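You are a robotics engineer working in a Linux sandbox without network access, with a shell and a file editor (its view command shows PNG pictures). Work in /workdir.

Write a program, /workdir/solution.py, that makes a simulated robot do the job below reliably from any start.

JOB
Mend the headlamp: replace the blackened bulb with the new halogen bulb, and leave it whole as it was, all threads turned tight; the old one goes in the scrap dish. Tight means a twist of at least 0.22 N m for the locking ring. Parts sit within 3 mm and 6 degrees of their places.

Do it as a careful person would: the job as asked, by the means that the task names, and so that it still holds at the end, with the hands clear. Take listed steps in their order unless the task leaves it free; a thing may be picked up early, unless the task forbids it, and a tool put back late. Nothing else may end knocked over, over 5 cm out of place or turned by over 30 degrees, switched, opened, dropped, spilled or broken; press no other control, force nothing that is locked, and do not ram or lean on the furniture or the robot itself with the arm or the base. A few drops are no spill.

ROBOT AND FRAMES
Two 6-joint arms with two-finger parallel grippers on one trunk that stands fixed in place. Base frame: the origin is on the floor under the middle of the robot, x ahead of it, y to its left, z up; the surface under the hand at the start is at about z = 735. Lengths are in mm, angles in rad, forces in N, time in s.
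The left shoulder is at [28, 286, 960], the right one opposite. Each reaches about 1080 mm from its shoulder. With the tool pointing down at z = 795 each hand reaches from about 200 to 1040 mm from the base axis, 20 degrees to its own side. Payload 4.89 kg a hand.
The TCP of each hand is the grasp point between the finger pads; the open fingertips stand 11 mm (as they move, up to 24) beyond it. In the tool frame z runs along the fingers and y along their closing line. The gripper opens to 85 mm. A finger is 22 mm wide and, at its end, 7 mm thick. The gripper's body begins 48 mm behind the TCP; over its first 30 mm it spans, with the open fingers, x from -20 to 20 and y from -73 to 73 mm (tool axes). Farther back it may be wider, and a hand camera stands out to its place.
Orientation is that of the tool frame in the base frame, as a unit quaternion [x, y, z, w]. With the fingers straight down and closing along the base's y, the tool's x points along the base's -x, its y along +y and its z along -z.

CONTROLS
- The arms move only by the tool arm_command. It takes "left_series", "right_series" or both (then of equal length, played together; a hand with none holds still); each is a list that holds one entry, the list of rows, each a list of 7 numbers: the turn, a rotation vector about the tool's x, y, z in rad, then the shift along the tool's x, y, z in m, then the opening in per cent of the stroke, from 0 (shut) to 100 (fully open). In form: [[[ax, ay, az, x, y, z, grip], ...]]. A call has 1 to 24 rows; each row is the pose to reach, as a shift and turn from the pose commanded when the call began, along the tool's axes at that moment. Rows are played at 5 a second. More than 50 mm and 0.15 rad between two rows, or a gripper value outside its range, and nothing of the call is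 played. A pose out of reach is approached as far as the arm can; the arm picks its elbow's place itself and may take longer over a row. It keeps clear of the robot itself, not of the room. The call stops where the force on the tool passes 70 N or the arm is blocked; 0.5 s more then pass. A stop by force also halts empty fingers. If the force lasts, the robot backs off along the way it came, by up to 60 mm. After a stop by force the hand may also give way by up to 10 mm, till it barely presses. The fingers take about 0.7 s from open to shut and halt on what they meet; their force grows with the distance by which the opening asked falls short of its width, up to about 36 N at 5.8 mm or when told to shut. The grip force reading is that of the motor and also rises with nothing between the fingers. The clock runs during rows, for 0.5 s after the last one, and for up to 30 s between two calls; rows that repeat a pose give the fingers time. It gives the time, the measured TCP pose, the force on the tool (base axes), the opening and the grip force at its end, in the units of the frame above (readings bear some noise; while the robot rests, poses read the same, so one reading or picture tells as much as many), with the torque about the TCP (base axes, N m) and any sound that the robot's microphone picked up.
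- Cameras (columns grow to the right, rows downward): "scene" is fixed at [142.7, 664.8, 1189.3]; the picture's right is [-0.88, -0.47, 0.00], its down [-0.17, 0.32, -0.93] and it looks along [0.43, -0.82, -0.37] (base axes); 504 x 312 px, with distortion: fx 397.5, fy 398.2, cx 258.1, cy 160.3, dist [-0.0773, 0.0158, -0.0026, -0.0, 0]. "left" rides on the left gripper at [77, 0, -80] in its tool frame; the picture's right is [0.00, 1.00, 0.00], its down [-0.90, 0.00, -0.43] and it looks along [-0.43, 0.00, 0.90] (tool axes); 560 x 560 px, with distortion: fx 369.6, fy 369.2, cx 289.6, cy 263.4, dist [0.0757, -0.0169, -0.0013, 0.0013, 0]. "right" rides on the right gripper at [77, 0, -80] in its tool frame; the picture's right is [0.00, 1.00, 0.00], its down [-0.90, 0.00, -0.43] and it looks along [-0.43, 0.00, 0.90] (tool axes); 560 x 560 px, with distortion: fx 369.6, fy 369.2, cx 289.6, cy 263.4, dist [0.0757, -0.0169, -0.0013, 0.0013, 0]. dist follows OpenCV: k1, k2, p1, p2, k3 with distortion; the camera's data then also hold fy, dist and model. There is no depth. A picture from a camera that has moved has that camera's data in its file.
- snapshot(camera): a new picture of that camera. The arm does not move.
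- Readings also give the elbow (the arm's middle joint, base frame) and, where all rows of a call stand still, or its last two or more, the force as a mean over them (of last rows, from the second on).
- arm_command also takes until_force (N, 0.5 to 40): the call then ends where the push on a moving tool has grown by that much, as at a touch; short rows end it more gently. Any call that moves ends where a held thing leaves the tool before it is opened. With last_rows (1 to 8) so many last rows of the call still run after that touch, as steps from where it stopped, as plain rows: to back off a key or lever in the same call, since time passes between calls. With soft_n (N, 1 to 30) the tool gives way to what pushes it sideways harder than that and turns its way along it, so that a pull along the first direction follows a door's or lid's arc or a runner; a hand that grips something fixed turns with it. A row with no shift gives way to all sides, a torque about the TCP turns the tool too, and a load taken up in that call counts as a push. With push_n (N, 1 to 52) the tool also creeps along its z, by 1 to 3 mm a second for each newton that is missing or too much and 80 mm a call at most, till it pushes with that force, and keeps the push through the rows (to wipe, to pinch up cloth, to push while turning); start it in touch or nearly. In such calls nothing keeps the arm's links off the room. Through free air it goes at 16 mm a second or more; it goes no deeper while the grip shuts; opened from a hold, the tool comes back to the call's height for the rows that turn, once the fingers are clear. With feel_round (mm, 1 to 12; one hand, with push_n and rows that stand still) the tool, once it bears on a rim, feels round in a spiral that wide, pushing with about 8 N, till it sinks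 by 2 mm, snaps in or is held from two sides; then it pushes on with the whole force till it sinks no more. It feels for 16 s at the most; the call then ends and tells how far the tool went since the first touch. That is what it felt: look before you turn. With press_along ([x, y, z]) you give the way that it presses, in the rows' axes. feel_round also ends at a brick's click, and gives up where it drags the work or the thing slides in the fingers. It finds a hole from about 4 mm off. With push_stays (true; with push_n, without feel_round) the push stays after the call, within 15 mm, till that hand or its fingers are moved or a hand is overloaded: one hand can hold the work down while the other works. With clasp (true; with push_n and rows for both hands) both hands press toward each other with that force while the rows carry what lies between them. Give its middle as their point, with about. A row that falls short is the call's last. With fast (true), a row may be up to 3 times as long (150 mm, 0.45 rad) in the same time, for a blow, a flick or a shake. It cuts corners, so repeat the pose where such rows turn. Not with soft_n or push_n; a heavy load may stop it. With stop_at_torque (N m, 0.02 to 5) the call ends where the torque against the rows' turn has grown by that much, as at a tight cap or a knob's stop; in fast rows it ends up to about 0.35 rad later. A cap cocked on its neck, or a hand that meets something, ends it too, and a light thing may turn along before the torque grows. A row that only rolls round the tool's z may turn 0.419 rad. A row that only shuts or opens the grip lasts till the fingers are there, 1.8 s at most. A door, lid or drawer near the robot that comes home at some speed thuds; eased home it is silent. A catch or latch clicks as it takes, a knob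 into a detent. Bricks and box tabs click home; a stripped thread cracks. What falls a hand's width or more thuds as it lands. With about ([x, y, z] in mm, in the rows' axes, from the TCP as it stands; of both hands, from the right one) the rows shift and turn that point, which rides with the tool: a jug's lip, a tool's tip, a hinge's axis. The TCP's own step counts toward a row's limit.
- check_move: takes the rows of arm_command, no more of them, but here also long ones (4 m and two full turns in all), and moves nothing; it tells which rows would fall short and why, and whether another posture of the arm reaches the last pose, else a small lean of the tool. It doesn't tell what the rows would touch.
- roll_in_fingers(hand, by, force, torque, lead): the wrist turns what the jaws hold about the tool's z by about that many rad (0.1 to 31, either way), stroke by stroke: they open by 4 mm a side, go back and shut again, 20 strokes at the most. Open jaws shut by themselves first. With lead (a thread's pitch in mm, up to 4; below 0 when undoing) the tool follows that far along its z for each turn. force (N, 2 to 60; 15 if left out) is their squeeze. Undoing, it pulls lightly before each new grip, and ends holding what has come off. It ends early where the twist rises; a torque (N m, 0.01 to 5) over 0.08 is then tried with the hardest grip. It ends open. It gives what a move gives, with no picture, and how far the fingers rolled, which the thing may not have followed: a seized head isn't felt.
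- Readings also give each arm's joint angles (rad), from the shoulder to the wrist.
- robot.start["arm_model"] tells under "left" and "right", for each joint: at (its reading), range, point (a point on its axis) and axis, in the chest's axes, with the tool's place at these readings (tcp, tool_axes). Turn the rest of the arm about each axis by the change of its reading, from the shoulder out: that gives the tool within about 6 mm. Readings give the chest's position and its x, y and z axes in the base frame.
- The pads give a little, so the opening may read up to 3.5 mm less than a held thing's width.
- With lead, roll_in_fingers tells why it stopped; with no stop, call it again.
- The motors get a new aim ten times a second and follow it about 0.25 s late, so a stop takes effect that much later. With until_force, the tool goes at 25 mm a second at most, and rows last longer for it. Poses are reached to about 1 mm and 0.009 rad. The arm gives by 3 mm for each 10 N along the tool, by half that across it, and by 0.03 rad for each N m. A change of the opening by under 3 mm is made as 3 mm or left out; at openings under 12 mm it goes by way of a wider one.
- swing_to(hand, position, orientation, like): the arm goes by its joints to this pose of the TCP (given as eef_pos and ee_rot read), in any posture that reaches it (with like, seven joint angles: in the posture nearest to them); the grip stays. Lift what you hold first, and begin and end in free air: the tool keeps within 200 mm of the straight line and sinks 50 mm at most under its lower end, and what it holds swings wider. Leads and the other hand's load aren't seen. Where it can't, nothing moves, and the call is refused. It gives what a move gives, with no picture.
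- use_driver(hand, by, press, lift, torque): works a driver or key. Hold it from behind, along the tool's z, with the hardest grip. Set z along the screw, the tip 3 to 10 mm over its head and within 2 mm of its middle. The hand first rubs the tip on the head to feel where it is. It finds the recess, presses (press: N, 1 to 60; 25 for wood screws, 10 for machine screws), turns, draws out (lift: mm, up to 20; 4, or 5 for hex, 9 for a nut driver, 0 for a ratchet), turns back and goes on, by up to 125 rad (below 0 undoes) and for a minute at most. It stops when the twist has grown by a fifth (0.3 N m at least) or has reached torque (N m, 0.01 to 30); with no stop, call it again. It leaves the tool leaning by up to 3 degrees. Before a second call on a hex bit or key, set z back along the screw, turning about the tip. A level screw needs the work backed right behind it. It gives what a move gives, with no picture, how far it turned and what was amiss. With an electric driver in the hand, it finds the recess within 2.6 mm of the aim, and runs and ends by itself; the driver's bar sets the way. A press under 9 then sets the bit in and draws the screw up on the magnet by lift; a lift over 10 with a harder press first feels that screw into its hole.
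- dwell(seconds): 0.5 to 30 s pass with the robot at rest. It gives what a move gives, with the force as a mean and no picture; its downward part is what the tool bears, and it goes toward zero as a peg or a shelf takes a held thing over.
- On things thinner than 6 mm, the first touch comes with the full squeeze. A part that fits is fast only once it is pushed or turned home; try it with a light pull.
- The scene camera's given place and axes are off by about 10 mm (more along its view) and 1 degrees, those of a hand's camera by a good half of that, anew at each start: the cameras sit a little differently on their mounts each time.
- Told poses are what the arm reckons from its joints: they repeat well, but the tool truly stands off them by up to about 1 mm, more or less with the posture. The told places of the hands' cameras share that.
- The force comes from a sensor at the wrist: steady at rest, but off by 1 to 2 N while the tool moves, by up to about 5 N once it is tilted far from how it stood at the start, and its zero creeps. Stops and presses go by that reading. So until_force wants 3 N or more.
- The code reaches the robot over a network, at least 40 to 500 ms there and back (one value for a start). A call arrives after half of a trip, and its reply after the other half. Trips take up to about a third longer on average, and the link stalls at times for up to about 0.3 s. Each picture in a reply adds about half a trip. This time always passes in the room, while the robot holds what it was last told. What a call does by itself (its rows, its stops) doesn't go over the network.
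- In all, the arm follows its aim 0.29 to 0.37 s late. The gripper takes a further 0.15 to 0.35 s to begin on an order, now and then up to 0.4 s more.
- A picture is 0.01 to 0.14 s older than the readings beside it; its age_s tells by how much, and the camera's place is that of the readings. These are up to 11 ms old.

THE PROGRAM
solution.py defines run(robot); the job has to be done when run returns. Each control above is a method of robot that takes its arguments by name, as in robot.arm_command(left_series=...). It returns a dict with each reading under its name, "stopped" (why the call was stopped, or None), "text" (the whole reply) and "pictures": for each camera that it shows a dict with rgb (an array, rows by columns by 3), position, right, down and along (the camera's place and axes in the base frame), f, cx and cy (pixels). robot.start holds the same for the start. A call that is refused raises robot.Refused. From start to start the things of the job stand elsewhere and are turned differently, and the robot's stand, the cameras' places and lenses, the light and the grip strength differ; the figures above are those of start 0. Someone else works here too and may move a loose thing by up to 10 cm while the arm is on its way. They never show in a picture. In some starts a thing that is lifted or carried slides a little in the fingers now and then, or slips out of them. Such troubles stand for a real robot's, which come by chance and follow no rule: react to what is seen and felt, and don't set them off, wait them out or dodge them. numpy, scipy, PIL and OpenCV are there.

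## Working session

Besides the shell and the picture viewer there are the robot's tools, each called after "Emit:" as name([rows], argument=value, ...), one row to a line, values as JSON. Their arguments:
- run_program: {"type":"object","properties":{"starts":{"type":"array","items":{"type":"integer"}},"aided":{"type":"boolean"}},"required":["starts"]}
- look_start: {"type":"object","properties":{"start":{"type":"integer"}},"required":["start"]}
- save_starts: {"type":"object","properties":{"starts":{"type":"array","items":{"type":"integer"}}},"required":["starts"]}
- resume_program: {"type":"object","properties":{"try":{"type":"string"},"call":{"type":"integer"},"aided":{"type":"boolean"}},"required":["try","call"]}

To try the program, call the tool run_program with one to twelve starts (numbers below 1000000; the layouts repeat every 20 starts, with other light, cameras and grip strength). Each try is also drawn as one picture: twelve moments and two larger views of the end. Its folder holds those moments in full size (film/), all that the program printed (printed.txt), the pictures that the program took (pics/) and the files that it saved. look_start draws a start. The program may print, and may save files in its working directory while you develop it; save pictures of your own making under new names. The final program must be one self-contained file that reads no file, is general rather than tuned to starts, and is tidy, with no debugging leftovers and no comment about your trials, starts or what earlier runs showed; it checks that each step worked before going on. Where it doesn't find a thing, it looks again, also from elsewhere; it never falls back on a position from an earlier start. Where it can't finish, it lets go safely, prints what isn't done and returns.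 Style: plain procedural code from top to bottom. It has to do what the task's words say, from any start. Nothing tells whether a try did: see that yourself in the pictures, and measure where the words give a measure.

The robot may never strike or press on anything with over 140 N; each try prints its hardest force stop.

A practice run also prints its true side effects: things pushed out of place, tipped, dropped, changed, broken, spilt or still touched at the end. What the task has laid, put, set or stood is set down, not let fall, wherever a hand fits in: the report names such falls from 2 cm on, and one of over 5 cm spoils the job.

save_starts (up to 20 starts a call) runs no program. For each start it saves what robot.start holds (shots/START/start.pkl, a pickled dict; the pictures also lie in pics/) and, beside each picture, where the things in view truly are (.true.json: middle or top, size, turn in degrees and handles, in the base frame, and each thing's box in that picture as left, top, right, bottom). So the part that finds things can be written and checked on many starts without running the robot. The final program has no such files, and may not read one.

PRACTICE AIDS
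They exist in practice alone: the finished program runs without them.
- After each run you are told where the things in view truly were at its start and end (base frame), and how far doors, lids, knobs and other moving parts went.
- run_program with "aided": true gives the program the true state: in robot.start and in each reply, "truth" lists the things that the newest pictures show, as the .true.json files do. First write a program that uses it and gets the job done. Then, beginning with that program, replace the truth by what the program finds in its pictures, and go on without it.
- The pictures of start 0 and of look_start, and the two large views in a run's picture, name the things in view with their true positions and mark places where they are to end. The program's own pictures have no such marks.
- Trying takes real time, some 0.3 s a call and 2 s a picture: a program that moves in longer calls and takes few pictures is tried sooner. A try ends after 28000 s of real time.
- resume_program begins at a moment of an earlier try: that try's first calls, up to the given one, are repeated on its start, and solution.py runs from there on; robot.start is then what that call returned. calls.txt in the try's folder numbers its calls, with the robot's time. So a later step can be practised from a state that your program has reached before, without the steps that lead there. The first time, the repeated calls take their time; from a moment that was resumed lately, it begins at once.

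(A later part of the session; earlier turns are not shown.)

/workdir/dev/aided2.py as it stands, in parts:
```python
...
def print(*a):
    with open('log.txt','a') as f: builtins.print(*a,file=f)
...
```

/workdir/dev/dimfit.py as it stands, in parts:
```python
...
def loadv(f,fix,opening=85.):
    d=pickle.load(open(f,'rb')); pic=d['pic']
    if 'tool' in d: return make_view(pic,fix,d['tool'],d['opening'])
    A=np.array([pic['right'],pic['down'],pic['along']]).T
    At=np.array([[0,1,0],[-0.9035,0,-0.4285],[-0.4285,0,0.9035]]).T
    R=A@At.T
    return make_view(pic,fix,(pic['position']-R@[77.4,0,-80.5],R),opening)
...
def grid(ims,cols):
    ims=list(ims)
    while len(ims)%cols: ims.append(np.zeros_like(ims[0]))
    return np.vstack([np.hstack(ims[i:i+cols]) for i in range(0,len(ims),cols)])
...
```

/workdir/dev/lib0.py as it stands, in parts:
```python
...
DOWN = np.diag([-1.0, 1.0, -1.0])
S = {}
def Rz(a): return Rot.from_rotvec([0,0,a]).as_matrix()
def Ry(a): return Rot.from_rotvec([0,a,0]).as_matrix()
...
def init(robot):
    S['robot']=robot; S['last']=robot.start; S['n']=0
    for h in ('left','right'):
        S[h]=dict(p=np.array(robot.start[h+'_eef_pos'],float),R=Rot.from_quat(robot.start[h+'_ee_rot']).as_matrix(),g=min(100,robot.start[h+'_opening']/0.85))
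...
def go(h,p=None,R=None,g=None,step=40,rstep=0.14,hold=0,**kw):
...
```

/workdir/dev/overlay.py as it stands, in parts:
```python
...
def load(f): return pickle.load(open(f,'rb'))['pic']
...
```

```bash
cd /workdir; cat dev/fitlib.py; cat dev/dimfit.py; ls runs; ls tmp
```

```text
import numpy as np, cv2
from scipy.spatial.transform import Rotation
EYE = np.eye(3)
UP = np.array([0.0, 0.0, 1.0])

def turn(v):
    return Rotation.from_rotvec(v).as_matrix()

def unit(v):
    return v / np.maximum(np.linalg.norm(v, axis=-1, keepdims=True), 1e-9)

def fingertip(opening):
    return np.sqrt(57.05 ** 2 - (opening / 2 - 5) ** 2) - 32.0

def make_view(pic, fix, tool, opening):
    u, _, vt = np.linalg.svd(np.array([pic["right"], pic["down"], pic["along"]], float).T)
    rgb = cv2.GaussianBlur(pic["rgb"].astype(np.float32) / 255, (0, 0), 0.8)
    return dict(place=np.array(pic["position"], float), axes=u @ vt, fix=fix, tool=tool, opening=opening,
                lens=(pic["f"], pic["fy"], pic["cx"], pic["cy"]), dist=np.array(pic["dist"], float),
                rgb=rgb, img=np.sqrt(rgb))

def camera(view, fix=None):
    fix = view["fix"] if fix is None else fix
    return view["place"] + view["axes"] @ fix[:3], view["axes"] @ turn(fix[3:])

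def project(view, points, fix=None):
    place, axes = camera(view, fix)
    q = (points - place) @ axes
    depth = np.maximum(q[..., 2], 1.0)
    x, y = np.clip(q[..., 0] / depth, -1.2, 1.2), np.clip(q[..., 1] / depth, -1.2, 1.2)
    r = x * x + y * y
    k1, k2, p1, p2, k3 = view["dist"]
    fx, fy, cx, cy = view["lens"]
    return np.stack([fx * (x * k + 2 * p1 * x * y + p2 * (r + 2 * x * x)) + cx,
                     fy * (y * k + p1 * (r + 2 * y * y) + 2 * p2 * x * y) + cy], -1)

def sample(img, uv):
    grid = uv.reshape(-1, uv.shape[-2], 2).astype(np.float32)
    out = cv2.remap(img, grid, None, cv2.INTER_LINEAR, borderMode=cv2.BORDER_REPLICATE)
    return out.reshape(*uv.shape[:-1], -1)

def inside(shape, p, margin=0.4):
    r, z = np.hypot(p[..., 0], p[..., 1]), p[..., 2]
    hit = np.zeros(r.shape, bool)
    for bore, radius, z0, z1 in shape.get("tubes", []) + shape.get("hidden", []):
        hit |= (r < radius - margin) & (r > bore + margin * np.sign(bore - 0.1)) & (z > z0 + margin) & (z < z1 - margin)
    for x, y, dx, dy, z0, z1 in shape.get("boxes", []):
        hit |= (abs(p[..., 0] - x) < dx - margin) & (abs(p[..., 1] - y) < dy - margin) & (z > z0 + margin) & (z < z1 - margin)
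    return hit

def behind_fingers(view, points):
    tcp, axes = view["tool"]
    eye = (camera(view)[0] - tcp) @ axes
    p = (points - tcp) @ axes
    half, tip = view["opening"] / 2, fingertip(view["opening"])
    hit = np.zeros(len(p), bool)
    for x in (13.0, 6.0, 0.0, -6.0, -13.0):
        s = (x - eye[0]) / np.minimum(p[:, 0] - eye[0], -1e-6)
        y, z = abs(eye[1] + s * (p[:, 1] - eye[1])), eye[2] + s * (p[:, 2] - eye[2])
        outer = half + 10 + 0.6 * np.clip(tip - 8 - z, 0, 70)
        hit |= (s < 1.03) & (z < tip + 2) & (y < outer) & ((y > half - 1.5) | (z < tip - 42))
    return hit

def outline(shape, eye):
    pts, tan = [], []
    def circle(r, z):
        a = np.linspace(0, 2 * np.pi, int(np.clip(2.5 * r, 24, 90)), endpoint=False)
        pts.append(np.stack([r * np.cos(a), r * np.sin(a), z + 0 * a], 1))
        tan.append(np.stack([-np.sin(a), np.cos(a), 0 * a], 1))
    def line(a, b):
        a, b = np.array(a, float), np.array(b, float)
        length = np.linalg.norm(b - a)
        if length > 3:
            n = int(np.clip(length / 2.2, 2, 24))
            pts.append(a + np.linspace(0.12, 0.88, n)[:, None] * (b - a))
            tan.append(np.tile((b - a) / length, (n, 1)))
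    far, way = np.hypot(eye[0], eye[1]), np.arctan2(eye[1], eye[0])
    for r, z in shape.get("rims", []):
        circle(r, z)
    for bore, r, z0, z1 in shape.get("tubes", []):
        if far > r:
            for a in (way + np.arccos(r / far), way - np.arccos(r / far)):
                line([r * np.cos(a), r * np.sin(a), z0], [r * np.cos(a), r * np.sin(a), z1])
    for a, b in shape.get("lines", []):
        line(a, b)
    pts, tan = np.concatenate(pts), np.concatenate(tan)
    ray = pts[:, None] + unit(eye - pts)[:, None] * np.geomspace(0.8, 170, 56)[:, None]
    seen = ~inside(shape, ray).any(1)
    return pts[seen], tan[seen]

def visible_edges(view, shape, pose):
    pos, rot = pose
    pts, tan = outline(shape, (camera(view)[0] - pos) @ rot)
    world = pts @ rot.T + pos
    uv = project(view, world)
    along = project(view, world + 0.5 * tan @ rot.T) - uv
    h, w = view["img"].shape[:2]
    keep = (uv > 3).all(1) & (uv[:, 0] < w - 4) & (uv[:, 1] < h - 4) & ~behind_fingers(view, world)
    along = unit(along[keep])
    return pts[keep], uv[keep], np.stack([-along[:, 1], along[:, 0]], 1)

def nearest_edges(view, uv, normal, reach):
    d = np.arange(-reach - 1, reach + 1.01, 0.5)
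    profile = sample(view["img"], uv[:, None] + d[:, None] * normal[:, None])
    grad = np.linalg.norm(profile[:, 2:] - profile[:, :-2], axis=2)
    d = d[1:-1]
    peak = (grad[:, 1:-1] >= grad[:, 2:]) & (grad[:, 1:-1] > grad[:, :-2])
    merit = peak * np.minimum(grad[:, 1:-1], 0.1) * np.exp(-(d[1:-1] / reach) ** 2)
    i, j = np.arange(len(uv)), merit.argmax(1) + 1
    a, b, c = grad[i, j - 1], grad[i, j], grad[i, j + 1]
    shift = d[j] + np.clip(0.25 * (a - c) / np.minimum(a - 2 * b + c, -1e-6), -0.5, 0.5)
    return shift, np.where(merit.max(1) > 0, np.clip((b - 0.012) / 0.05, 0, 1), 0)

def square(hx, hy, z, x=0, y=0):
    c = [(x - hx, y - hy, z), (x + hx, y - hy, z), (x + hx, y + hy, z), (x - hx, y + hy, z)]
    return [(c[i], c[i - 1]) for i in range(4)]

def stack(*parts):
    out = {}
    for shape, dz in parts:
        for key, items in shape.items():
            for it in items:
                if key == "lines": new = tuple((p[0], p[1], p[2] + dz) for p in it)
                elif key == "rims": new = (it[0], it[1] + dz)
                else: new = (*it[:-2], it[-2] + dz, it[-1] + dz)
                out.setdefault(key, []).append(new)
    return out

def edge_maps(view):
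    if "edges" not in view:
        gx = cv2.Sobel(view["img"], cv2.CV_32F, 1, 0) / 8
        gy = cv2.Sobel(view["img"], cv2.CV_32F, 0, 1) / 8
        xx, yy, xy = (gx * gx).sum(2), (gy * gy).sum(2), (gx * gy).sum(2)
        maps = []
        for a in np.arange(12) * np.pi / 12:
            across = np.sqrt(np.maximum((xx - yy) * np.cos(2 * a) + 2 * xy * np.sin(2 * a) - 0.6 * (xx + yy), 0) * 2.5)
            maps.append(np.clip((across - 0.008) / 0.05, 0, 1))
        view["edges"] = np.array(maps, np.float32)
    return view["edges"]

def best_shift(view, uv, normal, span):
    maps = edge_maps(view)
    way = np.round(np.arctan2(normal[:, 1], normal[:, 0]) / np.pi * 12).astype(int) % 12
    total = np.zeros((2 * span + 1, 2 * span + 1), np.float32)
    h, w = maps.shape[1:]
    for k, (u, v) in zip(way, np.round(uv).astype(int)):
        u0, u1, v0, v1 = max(u - span, 0), min(u + span + 1, w), max(v - span, 0), min(v + span + 1, h)
        total[v0 - v + span:v1 - v + span, u0 - u + span:u1 - u + span] += maps[k, v0:v1, u0:u1]
    total = cv2.GaussianBlur(total, (0, 0), 1.0) / max(len(uv), 1)
    v, u = np.unravel_index(total.argmax(), total.shape)
    return np.array([u - span, v - span], float), float(total.max())
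import sys,pickle,glob; sys.path.insert(0,'dev')
from fitlib import *
DOWN=np.diag([-1.,1,-1])
def loadv(f,fix,opening=85.):
    d=pickle.load(open(f,'rb')); pic=d['pic']
    if 'tool' in d: return make_view(pic,fix,d['tool'],d['opening'])
    A=np.array([pic['right'],pic['down'],pic['along']]).T
    At=np.array([[0,1,0],[-0.9035,0,-0.4285],[-0.4285,0,0.9035]]).T
    R=A@At.T
    return make_view(pic,fix,(pic['position']-R@[77.4,0,-80.5],R),opening)
def show(v,shape,pose,half=150,sc=2.4,zc=60,gam=0.7,col=(0,255,0)):
    c=project(v,pose[0]+pose[1]@[0,0,zc]).astype(int); c=np.clip(c,0,559)
    im=cv2.copyMakeBorder((255*v['rgb'][:,:,::-1]**gam).astype(np.uint8),half,half,half,half,0)[c[1]:c[1]+2*half,c[0]:c[0]+2*half]
    im=cv2.resize(im,None,fx=sc,fy=sc,interpolation=cv2.INTER_CUBIC)
    pts,uv,n=visible_edges(v,shape,pose)
    for u in (uv-c+half+0.5)*sc-0.5: cv2.circle(im,(int(round(u[0])),int(round(u[1]))),1,col,-1)
    return im[::-1,::-1]
def grid(ims,cols):
    ims=list(ims)
    while len(ims)%cols: ims.append(np.zeros_like(ims[0]))
    return np.vstack([np.hstack(ims[i:i+cols]) for i in range(0,len(ims),cols)])
def dimfit(items,P,free,reaches,verbose=True):
    """items: (view, fn(P)->(shape,pose)); P dict incl. f0..f5; free: name->sigma"""
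    names=list(free); P0=dict(P); P=dict(P)
    fx=lambda P:np.array([P[f'f{i}'] for i in range(6)])
    for reach in reaches:
        H=np.diag([1/free[n]**2 for n in names]); b=np.array([(P0[n]-P[n])/free[n]**2 for n in names]); allr=[];allw=[]
        for v,fn in items:
            v['fix']=fx(P); shape,pose=fn(P)
            pts,uv,n=visible_edges(v,shape,pose)
            if reach>12:
                sh,_=best_shift(v,uv,n,reach); s,w=nearest_edges(v,uv+sh,n,4); s=s+n@sh
            else:
                s,w=nearest_edges(v,uv,n,reach); w=w/(1+(s/(0.5*reach))**2)**2
            J=np.zeros((len(uv),len(names)))
            for k,nm in enumerate(names):
                e=min(free[nm]*0.01,0.02); Q=dict(P); Q[nm]+=e
                sh2,po2=fn(Q)
                if sh2==shape: p2=pts
                else:
                    a,_=outline({**sh2,'hidden':[],'boxes':[]} ,(camera(v)[0]-pose[0])@pose[1]) if 0 else outline(sh2,(camera(v)[0]-pose[0])@pose[1])
                    dd=np.linalg.norm(pts[:,None]-a[None],axis=2); p2=np.where((dd.min(1)<0.05)[:,None],a[dd.argmin(1)],pts)
                J[:,k]=((project(v,p2@po2[1].T+po2[0],fx(Q))-uv)*n).sum(1)/e
            H+=(J*w[:,None]).T@J*0.3; b+=(J*w[:,None]).T@s*0.3; allr.append(s);allw.append(w)
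        d=np.linalg.solve(H,b)
        for k,nm in enumerate(names): P[nm]+=d[k]
        r=np.concatenate(allr);w=np.concatenate(allw)
    sd=np.sqrt(np.diag(np.linalg.inv(H)))
    if verbose: print('rms',round(np.sqrt((w*r*r).sum()/w.sum()),3),'w',round(w.mean(),2),' '.join(f'{n}={P[n]:.{4 if n in("f3","f4","f5","yaw") else 2}f}({s:.2f})' for n,s in zip(names,sd)))
    for v,_ in items: v['fix']=fx(P)
    return P
002_start0
003_start0
004_start0
005_start0
006_start0
007_start0
008_start0
009_start0
010_start0
011_start1
011_start2
011_start3
011_start5
011_start7
011_start8
012_start8
013_start8
014_start0
015_start1
015_start10
015_start11
015_start2
015_start3
015_start5
015_start7
015_start9
P0.pkl
crop.py
f1.py
f2.py
m.png
m2.png
mont.py
sheet.py
sheet_left.png
sheet_right.png
sheet_scene.png
tr.py
```

```bash
cd /workdir; cat tmp/f1.py; echo ------; cat tmp/f2.py; echo ------; cat tmp/mont.py; echo -----; cat runs/015_start11/log.txt; ls runs/015_start11 runs/015_start11/film; nproc; free -g
```

```text
import sys; sys.path.insert(0,'dev')
from dimfit import *
fs=sorted(glob.glob('runs/014_start0/cal*.pkl'))+sorted(glob.glob('runs/003_start0/cap*.pkl'))
P=dict(f0=-4.,f1=2,f2=0,f3=0,f4=0,f5=0,x=515,y=-85,z=735,yaw=0,bh=85,bz=19,rr=80,rz0=20,rz1=25,c0=66,cr=35.5,c1=95,cr2=26.5,c2=115,kr=9.75,c3=133)
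def fn(P):
    sh=dict(boxes=[(0,0,P['bh'],P['bh'],0,P['bz'])],lines=square(P['bh'],P['bh'],P['bz']),
      tubes=[(0,P['cr'],P['c0'],P['c1']),(0,P['cr2'],P['c1'],P['c2'])],
      hidden=[(0,P['rr'],P['rz0'],P['rz1']),(0,76,24,34),(0,70,30,43),(0,60,40,53),(0,48,50,61),(0,36,58,67),(0,9,110,133)],
      rims=[(P['rr'],P['rz0']),(P['rr'],P['rz1']),(P['cr'],P['c0']),(P['cr'],P['c1']),(P['cr2'],P['c2']),(P['kr'],P['c3'])])
    return sh,(np.array([P['x'],P['y'],P['z']]),turn([0,0,P['yaw']]))
items=[(loadv(f,np.zeros(6)),fn) for f in fs]
F=dict(f0=5,f1=5,f2=5,f3=.01,f4=.01,f5=.01,x=5,y=5,yaw=.05)
def fc(P):
    sh,po=fn(P); sh=dict(sh); sh['rims']=sh['rims'][2:]; sh['lines']=[]; return sh,po
P=dimfit([(v,fc) for v,_ in items],P,F,[30,30,15,8,6,4])
P=dimfit(items,P,F,[8,6,4])
F.update(bh=2,bz=3,rr=2,rz0=3,rz1=3,c0=3,cr=2,c1=3,cr2=2,c2=3,kr=2,c3=3)
P=dimfit(items,P,F,[6,6,4,4,3,3,3,2,2,2])
pickle.dump(P,open('tmp/P0.pkl','wb'))
cv2.imwrite('tmp/m.png',grid([show(items[i][0],*fn(P),half=180,sc=1.7) for i in (1,3,11)],3))
------
import sys; sys.path.insert(0,'dev')
from dimfit import *
P0=pickle.load(open('tmp/P0.pkl','rb'))
B={k:P0[k] for k in ['f0','f1','f2','f3','f4','f5','x','y','z']}
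po=lambda P:(np.array([P['x'],P['y'],P['z']]),turn([0,0,P.get('yaw',0)]))
G=lambda p:[loadv(f,np.zeros(6)) for f in sorted(glob.glob(p))]
ims=[]
def run(vs,fn,P,F,idx,zc,half=85,sc=2.7):
    P={**B,**P}
    P=dimfit([(v,fn) for v in vs],P,F,[6,5,4,4,3,3,2,2,2])
    for i in idx: ims.append(show(vs[i],*fn(P),half=half,sc=sc,zc=zc,gam=0.6))
    return P
def neck(P): return dict(tubes=[(13,P['nr'],P['n0'],P['n1']),(24,P['tr'],P['n1'],P['t1'])],hidden=[(13,25,60,P['fl'])],rims=[(P['nr'],P['n0']),(P['nr'],P['n1']),(P['tr'],P['t1']),(P['ti'],P['t1']),(P['hr'],P['fl'])])
N=dict(nr=30.5,n0=67,n1=71.5,tr=26.5,t1=84,ti=24,hr=13.3,fl=77)
N=run(G('runs/008_start0/seat*.pkl'),lambda P:(neck(P),po(P)),N,dict(x=1,y=1,**{k:2 for k in N}),[1,4],78,half=100,sc=2.3)
def ring(P): return dict(tubes=[(24,P['r'],P['z0'],P['z1']),(P['ri'],P['r2'],P['z1'],P['z2'])],hidden=[(17,30,P['z1']-4,P['z1']),(0,16,80,101)],rims=[(P['r'],P['z0']),(P['r'],P['z1']),(P['r2'],P['z2']),(P['ri'],P['z2'])])
Q=dict(r=30.5,z0=72,z1=90,r2=22.4,ri=17,z2=105)
run(G('runs/004_start0/ring*.pkl'),lambda P:(ring(P),po(P)),Q,dict(x=1,y=1,**{k:2 for k in Q}),[1,2],90,half=100,sc=2.3)
def col(P): return dict(tubes=[(13,P['r'],P['z0'],P['z1']),(P['ri'],P['r2'],P['z1'],P['z2'])],hidden=[(0,26,70,84)],rims=[(P['r'],P['z1']),(P['r2'],P['z2']),(P['ri'],P['z2'])])
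Q=dict(r=23,z0=82,z1=85,r2=16.2,ri=13,z2=101)
run(G('runs/007_start0/col*.pkl'),lambda P:(col(P),po(P)),Q,dict(x=1,y=1,**{k:2 for k in Q if k!='z0'}),[1,2],90,half=100,sc=2.3)
def bulb(P):
    a,b,w,z2,z3=P['a'],P['b'],P['w'],P['z2'],P['z3']
    L=[]
    for p,q in [((a,-w),(a,w)),((-a,-w),(-a,w)),((-w,b),(w,b))]:
        L+=[((*p,z2),(*p,z3)),((*q,z2),(*q,z3)),((*p,z3),(*q,z3))]
    return dict(tubes=[(0,P['r2'],P['z0'],P['z1'])],hidden=[(0,P['r'],P['z0']-4,P['z0']),(0,P['r3'],P['z1'],z2)],
        boxes=[(a,0,.8,w,z2,z3),(-a,0,.8,w,z2,z3),(0,b,w,.8,z2,z3)],lines=L,rims=[(P['r'],P['z0']),(P['r2'],P['z0']),(P['r2'],P['z1']),(P['r3'],z2)])
Q=dict(r=21.5,z0=82,r2=11.55,z1=92.5,r3=11,z2=95,z3=108,a=8.2,b=8,w=3.9)
R=run(G('runs/007_start0/old*.pkl'),lambda P:(bulb(P),po(P)),{**Q,'yaw':0},dict(x=1,y=1,yaw=.05,**{k:1.5 for k in Q}),[1,2],90,half=77,sc=2.987)
Q={k:R[k] for k in Q}
vs=G('runs/003_start0/bulb*.pkl')
R=run(vs,lambda P:(bulb(P),po(P)),{**Q,'yaw':-.26,'x':519.3,'y':-265,'z':717},dict(x=1,y=1,z=2,yaw=.05,**{k:1.5 for k in Q if k!='z3'}),[1,3],90,half=77,sc=2.987)
def block(P): return dict(boxes=[(0,0,P['h0'],P['h0'],0,P['z0']),(0,0,P['h1'],P['h1'],0,P['z1'])],hidden=[(0,21.5,58,64),(0,11.5,58,90)],lines=square(P['h0'],P['h0'],P['z0'])+square(P['h1'],P['h1'],P['z1']))
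Q=dict(h0=40,z0=6,h1=26,z1=58)
run(vs,lambda P:(block(P),po(P)),{**Q,'yaw':-.26,'x':R['x'],'y':R['y']},dict(x=1,y=1,yaw=.05,**{k:2 for k in Q}),[1,3],50,half=153,sc=1.503)
ims=[cv2.resize(np.ascontiguousarray(i),(460,460)) for i in ims]
cv2.imwrite('tmp/m.png',grid(ims,4))
------
import sys,cv2,numpy as np
# mont.py out cols scale [rot] files...
out=sys.argv[1]; cols=int(sys.argv[2]); sc=float(sys.argv[3]); fs=sys.argv[4:]
rot=False
if fs[0]=='rot': rot=True; fs=fs[1:]
ims=[]
for f in fs:
    im=cv2.imread(f)
    if rot: im=im[::-1,::-1].copy()
    im=cv2.resize(im,None,fx=sc,fy=sc,interpolation=cv2.INTER_CUBIC if sc>1 else cv2.INTER_AREA)
    cv2.putText(im,'/'.join(f.split('/')[-2:])[-34:],(3,14),0,0.45,(0,255,255),1)
    ims.append(im)
h=max(i.shape[0] for i in ims); w=max(i.shape[1] for i in ims)
ims=[cv2.copyMakeBorder(i,0,h-i.shape[0],0,w-i.shape[1],0) for i in ims]
while len(ims)%cols: ims.append(np.zeros_like(ims[0]))
cv2.imwrite(out,np.vstack([np.hstack(ims[i:i+cols]) for i in range(0,len(ims),cols)]))
-----
grip rubber dust cap t 28.5 tcp [415.6, -35.2, 879.3] open 19.5 | ([415.0, -35.0, 835.0], -90.0, 0) |  
hold dz 0.4153020250255395
pull 3 879.3 [2.5, 0.7, -8.0] None
pull 5 884.3 [0.5, -0.3, -1.4] pop
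carry rubber dust cap t 44.0 tcp [415.5, -35.3, 935.2] open 19.5 | ([415.0, -35.0, 890.0], -90.0, 0) |  
carry rubber dust cap t 45.7 tcp [300.3, -170.9, 934.6] open 19.5 | ([300.0, -171.0, 890.0], -90.0, 0) |  
put rubber dust cap t 48.8 tcp [300.5, -170.5, 813.4] open 19.5 | ([300.0, -171.0, 890.0], -90.0, 0) | stopped in row 5 (right hand): the force on the tool changed 
grip locking ring t 60.9 tcp [415.4, -35.3, 849.1] open 44.8 | ([415.0, -35.0, 823.0], -90.0, 0) |  
loosen 1 -0.13 None
loosen 2 -0.07 None
loosen 3 -0.04 None
loosen 4 -0.06 None
loosen 5 -0.09 None
undo locking ring t 122.7 tcp [414.9, -35.6, 854.5] open 66.9 | ([415.0, -35.0, 823.0], -90.0, 0) |  
-12.008 5 [-0.017 -0.014 -2.682] -2.122
undo locking ring t 157.9 tcp [415.8, -36.4, 862.0] open 44.8 | ([415.0, -35.0, 823.0], -90.0, 0) | it has come off its thread and is still held 
-6.807 3 [0.015 0.028 3.077] -2.651
carry locking ring t 162.7 tcp [414.7, -35.3, 900.6] open 44.8 | ([415.0, -35.0, 873.0], -178.0, 2) |  
carry locking ring t 165.9 tcp [424.2, 107.2, 899.8] open 44.8 | ([425.0, 107.0, 872.0], 90.0, 1) |  
put locking ring t 168.7 tcp [424.9, 107.0, 779.3] open 44.8 | ([425.0, 107.0, 872.0], 90.0, 1) | stopped in row 4 (right hand): the force on the tool changed 
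grip pressure collar t 180.2 tcp [413.9, -34.5, 847.1] open 32.3 | ([415.0, -34.0, 826.0], -90.0, 0) |  
carry pressure collar t 181.2 tcp [414.1, -34.6, 885.6] open 32.3 | ([415.0, -34.0, 865.0], -90.0, 0) |  
carry pressure collar t 183.0 tcp [329.3, 107.5, 884.6] open 32.3 | ([330.0, 108.0, 863.0], -90.0, 0) |  
put pressure collar t 185.9 tcp [329.5, 107.4, 765.8] open 32.3 | ([330.0, 108.0, 863.0], -90.0, 0) | stopped in row 5 (right hand): the force on the tool changed 
grip blackened bulb t 213.9 tcp [416.9, -36.3, 842.1] open 23.7 | ([416.0, -36.0, 803.0], -90.0, 180) |  
carry blackened bulb t 215.1 tcp [414.5, -34.6, 914.9] open 23.7 | ([413.0, -34.0, 876.0], -89.0, 180) |  
carry blackened bulb t 217.3 tcp [423.7, 232.1, 914.9] open 23.7 | ([423.0, 233.0, 876.0], -90.0, 180) |  
carry blackened bulb t 220.9 tcp [423.9, 232.0, 914.5] open 23.7 | ([423.0, 231.0, 876.0], -10.0, 180) |  
carry blackened bulb t 223.7 tcp [462.4, 251.1, 874.1] open 23.7 | ([484.0, 231.0, 848.0], 47.0, 133) |  
lay blackened bulb t 225.7 tcp [462.6, 251.3, 870.7] open 23.7 | ([484.0, 231.0, 848.0], 47.0, 133) |  
laid blackened bulb t 228.7 tcp [462.5, 251.3, 870.7] open 41.3 | ([407.0, 216.0, 753.0], -157.0, 108) |  
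MOVED halogen bulb [480, np.float64(-255.0)] [ 414. -226.  785.] 180
grip halogen bulb t 242.0 tcp [414.0, -225.9, 827.3] open 23.0 | ([415.0, -225.0, 785.0], -110.0, 180) |  
carry halogen bulb t 243.4 tcp [414.1, -226.0, 915.2] open 23.0 | ([414.0, -226.0, 874.0], -110.0, 180) |  
carry halogen bulb t 245.1 tcp [415.0, -34.6, 915.7] open 23.0 | ([415.0, -33.0, 874.0], -90.0, 180) |  
put halogen bulb t 247.4 tcp [415.9, -34.2, 852.4] open 23.0 | ([415.0, -33.0, 874.0], -90.0, 180) | stopped in row 3 (right hand): the force on the tool changed 
NOT SEEN pressure collar
runs/015_start11:
001_survey.pkl
002_cal.pkl
003_cal.pkl
004_cal.pkl
005_cal.pkl
006_cal.pkl
007_near_cap.pkl
008_grip_cap.pkl
009_held_cap.pkl
010_held_cap.pkl
011_near_ring.pkl
012_grip_ring.pkl
013_held_ring.pkl
014_held_ring.pkl
015_near_collar.pkl
016_grip_collar.pkl
017_held_collar.pkl
018_held_collar.pkl
019_survey.pkl
020_cal.pkl
021_cal.pkl
022_cal.pkl
023_cal.pkl
024_near_bulb.pkl
025_grip_bulb.pkl
026_held_bulb.pkl
027_held_bulb.pkl
028_held_bulb.pkl
029_held_bulb.pkl
030_laid.pkl
031_far_bulb.pkl
032_near_bulb.pkl
033_grip_bulb.pkl
034_held_bulb.pkl
035_held_bulb.pkl
036_far_collar.pkl
calls.txt
film
film.png
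log.txt
pics
printed.txt
solution.py

runs/015_start11/film:
00_0s.png
01_12s.png
02_25s.png
03_37s.png
04_49s.png
05_61s.png
06_123s.png
07_167s.png
08_188s.png
09_210s.png
10_237s.png
11_253s.png
2
               total        used        free      shared  buff/cache   available
Mem:               3           0           3           0           0           3
Swap:              0           0           0
```

```bash
cd /workdir; grep -n "" runs/015_start11/calls.txt | sed -n '108,135p' | cut -c1-330; cat runs/015_start11/printed.txt | tail -20; for s in 1 2 3 5 7 9 10; do grep -E "^(lay|laid)" runs/015_start$s/log.txt | cut -c1-200; done
```

```text
108:108 228.7 s arm_command
109:109 228.8 s snapshot
110:110 231.5 s arm_command
111:111 234.1 s arm_command
112:112 235.4 s arm_command
113:113 235.5 s snapshot
114:114 237.2 s arm_command
115:115 237.2 s snapshot
116:116 238.8 s arm_command
117:117 240.3 s arm_command
118:118 242.0 s arm_command
119:119 242.0 s snapshot
120:120 243.4 s arm_command
121:121 243.4 s snapshot
122:122 245.1 s arm_command
123:123 245.2 s snapshot
124:124 246.3 s arm_command
125:125 247.4 s arm_command
126:126 249.1 s arm_command
127:127 250.2 s arm_command
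128:128 251.2 s arm_command
129:129 252.9 s arm_command
130:130 253.0 s snapshot
lay blackened bulb t 245.1 tcp [633.8, 307.4, 789.6] open 23.6 | ([659.0, 294.0, 844.0], 64.0, 128) | stopped in row 8 (left hand): the force on the tool changed  
laid blackened bulb t 248.5 tcp [613.3, 307.5, 889.9] open 41.2 | ([669.0, 284.0, 755.0], 61.0, 108) |  
lay blackened bulb t 236.4 tcp [553.0, 297.1, 788.7] open 23.8 | ([578.0, 282.0, 845.0], 61.0, 128) | stopped in row 8 (left hand): the force on the tool changed  
laid blackened bulb t 239.6 tcp [532.0, 297.6, 888.7] open 40.7 | ([587.0, 269.0, 755.0], 49.0, 108) |  
lay blackened bulb t 227.3 tcp [502.0, 206.2, 787.7] open 23.5 | ([525.0, 186.0, 845.0], 49.0, 128) | stopped in row 8 (left hand): the force on the tool changed  
laid blackened bulb t 231.5 tcp [482.7, 206.7, 887.9] open 41.1 | ([526.0, 174.0, 755.0], 47.0, 108) |  
lay blackened bulb t 232.9 tcp [558.7, 265.6, 789.0] open 23.5 | ([583.0, 249.0, 846.0], 58.0, 128) | stopped in row 8 (left hand): the force on the tool changed  
laid blackened bulb t 236.5 tcp [538.3, 266.4, 889.5] open 41.1 | ([588.0, 236.0, 754.0], 44.0, 108) |  
lay blackened bulb t 249.9 tcp [581.7, 314.7, 791.6] open 22.8 | ([610.0, 300.0, 845.0], 69.0, 128) | stopped in row 7 (left hand): the force on the tool changed  
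laid blackened bulb t 253.5 tcp [561.4, 315.0, 891.6] open 40.4 | ([625.0, 292.0, 756.0], 70.0, 110) |  
lay blackened bulb t 250.0 tcp [520.2, 298.3, 788.3] open 23.6 | ([546.0, 283.0, 845.0], 60.0, 128) | stopped in row 8 (left hand): the force on the tool changed  
laid blackened bulb t 254.3 tcp [501.2, 298.7, 888.5] open 41.2 | ([551.0, 274.0, 755.0], 59.0, 108) |  
lay blackened bulb t 229.8 tcp [559.5, 322.1, 787.2] open 23.2 | ([587.0, 307.0, 846.0], 60.0, 128) | stopped in row 8 (left hand): the force on the tool changed  
laid blackened bulb t 233.0 tcp [539.2, 322.6, 887.1] open 40.8 | ([600.0, 304.0, 755.0], 55.0, 108) |  
```

```bash
cd /workdir; cat > tmp/pk.py <<'E'
import sys,pickle,cv2,numpy as np
# pk.py out cols scale files...
out=sys.argv[1]; cols=int(sys.argv[2]); sc=float(sys.argv[3]); ims=[]
for f in sys.argv[4:]:
    d=pickle.load(open(f,'rb')); im=np.ascontiguousarray(d['pic']['rgb'][::-1,::-1,::-1])
    im=cv2.resize(im,None,fx=sc,fy=sc,interpolation=cv2.INTER_CUBIC if sc>1 else cv2.INTER_AREA)
    cv2.putText(im,'/'.join(f.split('/')[-2:])[-34:-4],(3,14),0,0.45,(0,255,255),1); ims.append(im)
h=max(i.shape[0] for i in ims); w=max(i.shape[1] for i in ims)
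ims=[cv2.copyMakeBorder(i,0,h-i.shape[0],0,w-i.shape[1],0) for i in ims]
while len(ims)%cols: ims.append(np.zeros_like(ims[0]))
cv2.imwrite(out,np.vstack([np.hstack(ims[i:i+cols]) for i in range(0,len(ims),cols)]))
E
python3 tmp/pk.py tmp/m.png 4 0.8 runs/015_start{1,3,7,11}/001_survey.pkl runs/015_start{1,3,7,11}/0[12]?_survey.pkl
```

```text
(no output)
```

View /workdir/tmp/m.png

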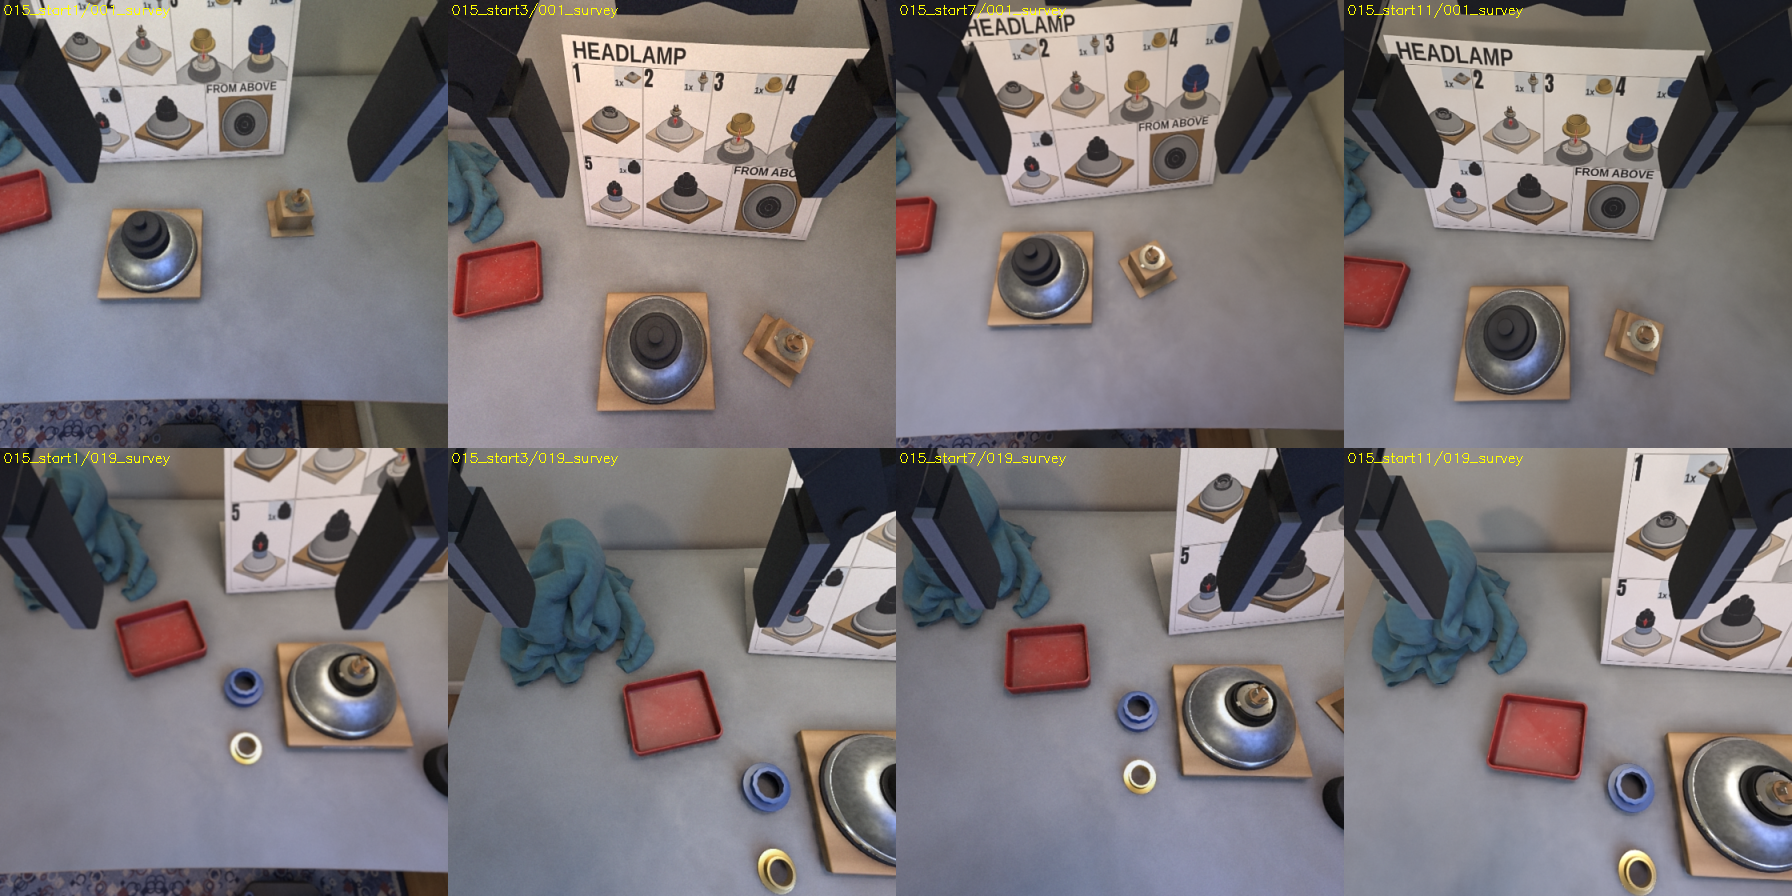

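```bash
cd /workdir; for s in 1 2 3 5 7 9 10 11; do echo -n "$s: "; grep -E "^pull" runs/015_start$s/log.txt | awk '{printf "%s %s %s | ", $3,$6,$7}'; echo; done; ls runs/015_start11/pics | wc -l; python3 - <<'E'
import pickle,json,glob
import numpy as np
d=pickle.load(open('shots/0/start.pkl','rb'))
print(d['arm_model']); print([k for k in d]); print({k:(v if k!='rgb' else v.shape) for k,v in d['pictures']['left'].items()})
E
cat > solution.py <<'E'
exec(open('/workdir/dev/lib0.py').read()) if False else None
E
cat dev/lib0.py > solution.py; cat >> solution.py <<'E'
def chk(h,p,R):
    s=S[h]; d=s['R'].T@(p-s['p']); w=Rot.from_matrix(s['R'].T@R).as_rotvec()
    rows=[[float(x) for x in [*(w*i/8),*(d*i/8/1000),100]] for i in range(1,9)]
    return S['robot'].check_move(**{h+'_series':[rows]})
def run(robot):
    init(robot); f=open('log.txt','w')
    go('right',[430,-400,1100]); go('left',[480,250,1050],Rz(np.radians(80))@DOWN)
    for k,(D) in enumerate([(485,232),(440,150),(680,300),(560,180),(560,380)]):
        for yaw in (30,60,80,100,120,140,160):
            R=Rz(np.radians(yaw))@Ry(np.radians(52))@DOWN
            p=np.array([*D,739.])+30*R[:,2]*[1,1,0]/0.788-82*R[:,2]
            r=chk('left',p,R)
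            if k==0 and yaw in(30,160): print({k:v for k,v in r.items() if k!='pictures'},file=f)
            print(D,yaw,r['text'][:260].replace('\n',' '),file=f)
E
```

```text
1: 878.9 -6.4] None | 884.1 -0.7] pop | 
2: 882.3 -0.7] None | 884.2 -1.0] None | 886.3 -1.1] None | 887.2 -0.7] None | 889.5 -0.7] None | 892.3 -0.5] None | 894.4 -1.1] None | 896.7 -0.9] None | 897.6 -0.9] None | 899.4 -0.5] None | 901.6 -0.8] None | 
3: 882.6 -1.2] pop | 
5: 879.0 -7.1] None | 884.2 -0.1] pop | 
7: 879.3 -6.8] None | 884.6 -0.3] pop | 
9: 881.8 -0.8] None | 883.9 -0.7] None | 886.1 -1.0] None | 888.1 -0.7] None | 889.9 -1.0] None | 892.1 -1.0] None | 893.9 -0.5] None | 896.2 -0.9] None | 898.2 -0.8] None | 900.3 -0.8] None | 902.5 -0.6] None | 
10: 878.8 -6.8] None | 878.9 -10.9] None | 879.1 -15.0] None | 888.5 -0.8] pop | 
11: 879.3 -8.0] None | 884.3 -1.4] pop | 
78
{'left': {'at': [0.23073, 0.06824, 0.00017, 1.61408, 1.68162, 1.57115, 0.23195], 'range': [[-2.96706, 2.96706], [-1.65806, 1.95477], [0.0, 0.0], [0.03491, 2.86234], [-1.15192, 4.76475], [-2.96706, 2.96706], [-3.05433, 3.05433]], 'point': [[60.0, 420.0, 0.0], [28.4, 285.7, 0.0], [28.4, 285.7, 0.0], [86.6, 406.6, 424.0], [465.9, 317.5, 380.4], [436.8, 193.8, 380.4], [534.1, 171.0, 280.3]], 'axis': [[0.0, 0.0, -1.0], [0.2287, 0.9735, 0.0], [0.0, 0.0, 0.0], [0.2287, 0.9735, 0.0], [-0.2287, -0.9735, 0.0], [0.9735, -0.2287, -0.0006], [0.0005, -0.0005, 1.0]], 'slides': [False, False, False, False, False, False, False], 'tcp': [534.0, 171.1, 138.3], 'tool_axes': [[-1.0, -0.0011, 0.0005], [-0.0011, 1.0, 0.0005], [-0.0005, 0.0005, -1.0]]}, 'right': {'at': [-0.11886, 0.13073, 0.0, 1.63066, 1.76016, 1.57062, -0.11868], 'range': [[-2.96706, 2.96706], [-1.65806, 1.95477], [0.0, 0.0], [0.03491, 2.86234], [-1.15192, 4.76475],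 [-2.96706, 2.96706], [-3.05433, 3.05433]], 'point': [[60.0, -420.0, 0.0], [76.4, -283.0, 0.0], [76.4, -283.0, 0.0], [115.9, -419.6, 421.4], [498.0, -465.3, 347.1], [513.1, -339.2, 347.1], [612.3, -351.0, 247.0]], 'axis': [[0.0, 0.0, 1.0], [0.1186, 0.9929, 0.0], [0.0, 0.0, 0.0], [0.1186, 0.9929, 0.0], [-0.1186, -0.9929, 0.0], [-0.9929, 0.1186, 0.0012], [-0.0012, 0.0004, -1.0]], 'slides': [False, False, False, False, False, False, False], 'tcp': [612.1, -350.9, 104.9], 'tool_axes': [[-1.0, 0.0002, 0.0012], [0.0002, 1.0, 0.0004], [-0.0012, 0.0004, -1.0]]}}
['stopped', 'text', 't', 'left_eef_pos', 'left_ee_rot', 'left_wrist_force', 'left_ft_torque', 'left_opening', 'left_gripper_force', 'left_joint angles', 'left_elbow', 'right_eef_pos', 'right_ee_rot', 'right_wrist_force', 'right_ft_torque', 'right_opening', 'right_gripper_force', 'right_joint angles', 'right_elbow', 'chest position', 'chest axes', 'pictures', 'arm_model']
{'position': array([ 456.6,  170.6, 1178.7]), 'right': array([-6.e-04,  1.e+00, -5.e-04]), 'down': array([9.032e-01, 9.000e-04, 4.291e-01]), 'along': array([ 4.291e-01, -3.000e-04, -9.032e-01]), 'f': 369.6, 'cx': 289.6, 'cy': 263.4, 'fy': 369.2, 'dist': array([ 0.0757, -0.0169, -0.0013,  0.0013,  0.    ]), 'model': 'radial', 'age_s': 0.018, 'rgb': (560, 560, 3)}
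```

Emit:
run_program(starts=[11], aided=true)

```text
start 11: the program ran to its end; ended at 7 s after 37 calls; force stops 0; side effects: none; picture: runs/016_start11/film.png
truly, at the start (base frame, mm): headlamp unit middle [415.0, -35.0, 777.0], turned -90.0 degrees; halogen bulb middle [414.0, -226.0, 785.0], turned -110.0 degrees; rubber dust cap middle [415.0, -35.0, 835.0], turned -90.0 degrees; scrap dish top [495.0, 232.0, 739.0], turned -97.0 degrees; headlamp leaflet middle [703.0, -79.0, 868.0], turned -94.0 degrees; scrap dish middle [495.0, 232.0, 748.0], turned -97.0 degrees; bulb block middle [413.0, -226.0, 764.0], turned -110.0 degrees; teal work t-shirt middle [704.0, 396.0, 778.0], its own corners (two of the hem, then the upper outer ends) [[579.0, 395.0, 744.0], [727.0, 409.0, 742.0], [613.0, 282.0, 737.0], [622.0, 457.0, 736.0]], the middle of its top edge [841.0, 365.0, 742.0], 14% lying open
truly, at the end (base frame, mm): headlamp unit middle [415.0, -35.0, 777.0], turned -90.0 degrees; halogen bulb middle [414.0, -226.0, 785.0], turned -110.0 degrees; rubber dust cap middle [415.0, -35.0, 835.0], turned -90.0 degrees; scrap dish top [495.0, 232.0, 739.0], turned -97.0 degrees; scrap dish middle [495.0, 232.0, 748.0], turned -97.0 degrees; bulb block middle [413.0, -226.0, 764.0], turned -110.0 degrees; teal work t-shirt middle [704.0, 396.0, 778.0], its own corners (two of the hem, then the upper outer ends) [[579.0, 395.0, 744.0], [727.0, 409.0, 742.0], [613.0, 282.0, 737.0], [622.0, 457.0, 736.0]], the middle of its top edge [841.0, 365.0, 742.0], 14% lying open
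```

```bash
cd /workdir; cat runs/016_start11/log.txt | cut -c1-420
```

```text
{'stopped': None, 'text': 'every row is in reach', 'every row is in reach': '', 'truth': [{'name': 'headlamp unit', 'centre': [415.0, -35.0, 777.0], 'size': [170.0, 170.0, 84.0], 'yaw': -90.0, 'tilt': 0, 'foot_top_z': [735.0, 819.0]}, {'name': 'halogen bulb', 'centre': [414.0, -226.0, 785.0], 'size': [45.0, 45.0, 80.0], 'yaw': -110.0, 'tilt': 180, 'foot_top_z': [745.0, 825.0]}, {'name': 'rubber dust cap', 'centre': [
(485, 232) 30 every row is in reach
(485, 232) 60 every row is in reach
(485, 232) 80 every row is in reach
(485, 232) 100 every row is in reach
(485, 232) 120 every row is in reach
(485, 232) 140 left hand would fall short: row 8 (row 8: the arm would meet the robot's body; short by 12.0 mm and 0.07 rad; no clear posture reaches the last pose from here; it does with the tool turned by [-0.035, -0.209, 0.14] rad about the base axes)
{'stopped': None, 'text': "left hand would fall short: row 8 (row 8: the arm would meet the robot's body; short by 25.0 mm and 0.157 rad; no clear posture reaches the last pose from here; it does with the tool turned by [0.157, -0.052, 0.209] rad about the base axes)", 'left hand would fall short': "row 8 (row 8: the arm would meet the robot's body; short by 25.0 mm and 0.157 rad; no clear posture reaches the last po
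(485, 232) 160 left hand would fall short: row 8 (row 8: the arm would meet the robot's body; short by 25.0 mm and 0.157 rad; no clear posture reaches the last pose from here; it does with the tool turned by [0.157, -0.052, 0.209] rad about the base axes)
(440, 150) 30 every row is in reach
(440, 150) 60 every row is in reach
(440, 150) 80 every row is in reach
(440, 150) 100 every row is in reach
(440, 150) 120 every row is in reach
(440, 150) 140 left hand would fall short: row 8 (row 8: the arm would meet the robot's body; short by 33.0 mm and 0.157 rad; no clear posture reaches the last pose from here; it does with the tool turned by [-0.035, -0.209, 0.14] rad about the base axes)
(440, 150) 160 left hand would fall short: row 8 (row 8: joint 6 at its end (1 is at the shoulder); short by 8.0 mm and 0.052 rad; another posture of the arm reaches the last pose)
(680, 300) 30 every row is in reach
(680, 300) 60 every row is in reach
(680, 300) 80 every row is in reach
(680, 300) 100 every row is in reach
(680, 300) 120 every row is in reach
(680, 300) 140 every row is in reach
(680, 300) 160 every row is in reach
(560, 180) 30 every row is in reach
(560, 180) 60 every row is in reach
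(560, 180) 80 every row is in reach
(560, 180) 100 every row is in reach
(560, 180) 120 every row is in reach
(560, 180) 140 every row is in reach
(560, 180) 160 every row is in reach
(560, 380) 30 every row is in reach
(560, 380) 60 every row is in reach
(560, 380) 80 every row is in reach
(560, 380) 100 every row is in reach
(560, 380) 120 every row is in reach
(560, 380) 140 every row is in reach
(560, 380) 160 every row is in reach
```

```bash
cd /workdir; cat > tmp/col.py <<'E'
import sys,pickle,glob,cv2,numpy as np
sys.path.insert(0,'dev')
from dimfit import *
def colours(rgb,white):
    r,g,b=np.moveaxis(np.log((rgb+0.02)/(white+0.02)),2,0)
    return dict(red=(r-g>0.6)&(g-b<0.35),
      wood=(r-g>0.15)&(r-g<0.6)&(g-b>0.2),
      brass=(g-b>0.25)&(r-g<0.25)&(r-g>-0.1)&(g>-0.3),
      blue=(b-r>0.35)&(b-g>0.25),
      black=(np.maximum(np.maximum(r,g),b)<-0.6))
C=dict(red=(0,0,255),wood=(0,128,255),brass=(0,255,255),blue=(255,0,0),black=(255,0,255))
ims=[]
for s in sys.argv[1:]:
    fs=sorted(glob.glob(f'runs/015_start{s}/*survey.pkl'))+sorted(glob.glob(f'runs/015_start{s}/*far_*.pkl'))[-1:]
    for f in fs:
        v=loadv(f,np.zeros(6)); white=np.median(v['rgb'][40:240].reshape(-1,3),0)
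        print(f,white.round(2))
        im=(v['rgb'][:,:,::-1]*130).astype(np.uint8)
        for k,m in colours(v['rgb'],white).items(): im[m]=C[k]
        ims.append(cv2.resize(im[::-1,::-1],None,fx=.55,fy=.55,interpolation=cv2.INTER_AREA))
cv2.imwrite('tmp/m.png',grid(ims,6))
E
python3 tmp/col.py 1 2 3 5 7 9 10 11
```

```text
runs/015_start1/001_survey.pkl [0.52 0.53 0.58]
runs/015_start1/019_survey.pkl [0.53 0.53 0.59]
runs/015_start1/048_far_cap.pkl [0.48 0.5  0.55]
runs/015_start2/001_survey.pkl [0.52 0.52 0.56]
runs/015_start2/019_survey.pkl [0.52 0.52 0.58]
runs/015_start2/048_far_cap.pkl [0.5  0.51 0.55]
runs/015_start3/001_survey.pkl [0.55 0.48 0.47]
runs/015_start3/019_survey.pkl [0.51 0.51 0.53]
runs/015_start3/036_far_collar.pkl [0.62 0.58 0.62]
runs/015_start5/001_survey.pkl [0.59 0.58 0.62]
runs/015_start5/019_survey.pkl [0.53 0.52 0.57]
runs/015_start5/041_far_ring.pkl [0.52 0.52 0.57]
runs/015_start7/001_survey.pkl [0.54 0.51 0.53]
runs/015_start7/019_survey.pkl [0.51 0.51 0.57]
runs/015_start7/036_far_collar.pkl [0.55 0.53 0.59]
runs/015_start9/001_survey.pkl [0.56 0.52 0.52]
runs/015_start9/019_survey.pkl [0.55 0.54 0.58]
runs/015_start9/036_far_collar.pkl [0.61 0.59 0.65]
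runs/015_start10/001_survey.pkl [0.57 0.58 0.62]
runs/015_start10/019_survey.pkl [0.49 0.49 0.53]
runs/015_start10/036_far_collar.pkl [0.53 0.55 0.61]
runs/015_start11/001_survey.pkl [0.48 0.45 0.46]
runs/015_start11/019_survey.pkl [0.56 0.55 0.59]
runs/015_start11/036_far_collar.pkl [0.54 0.55 0.6 ]
```

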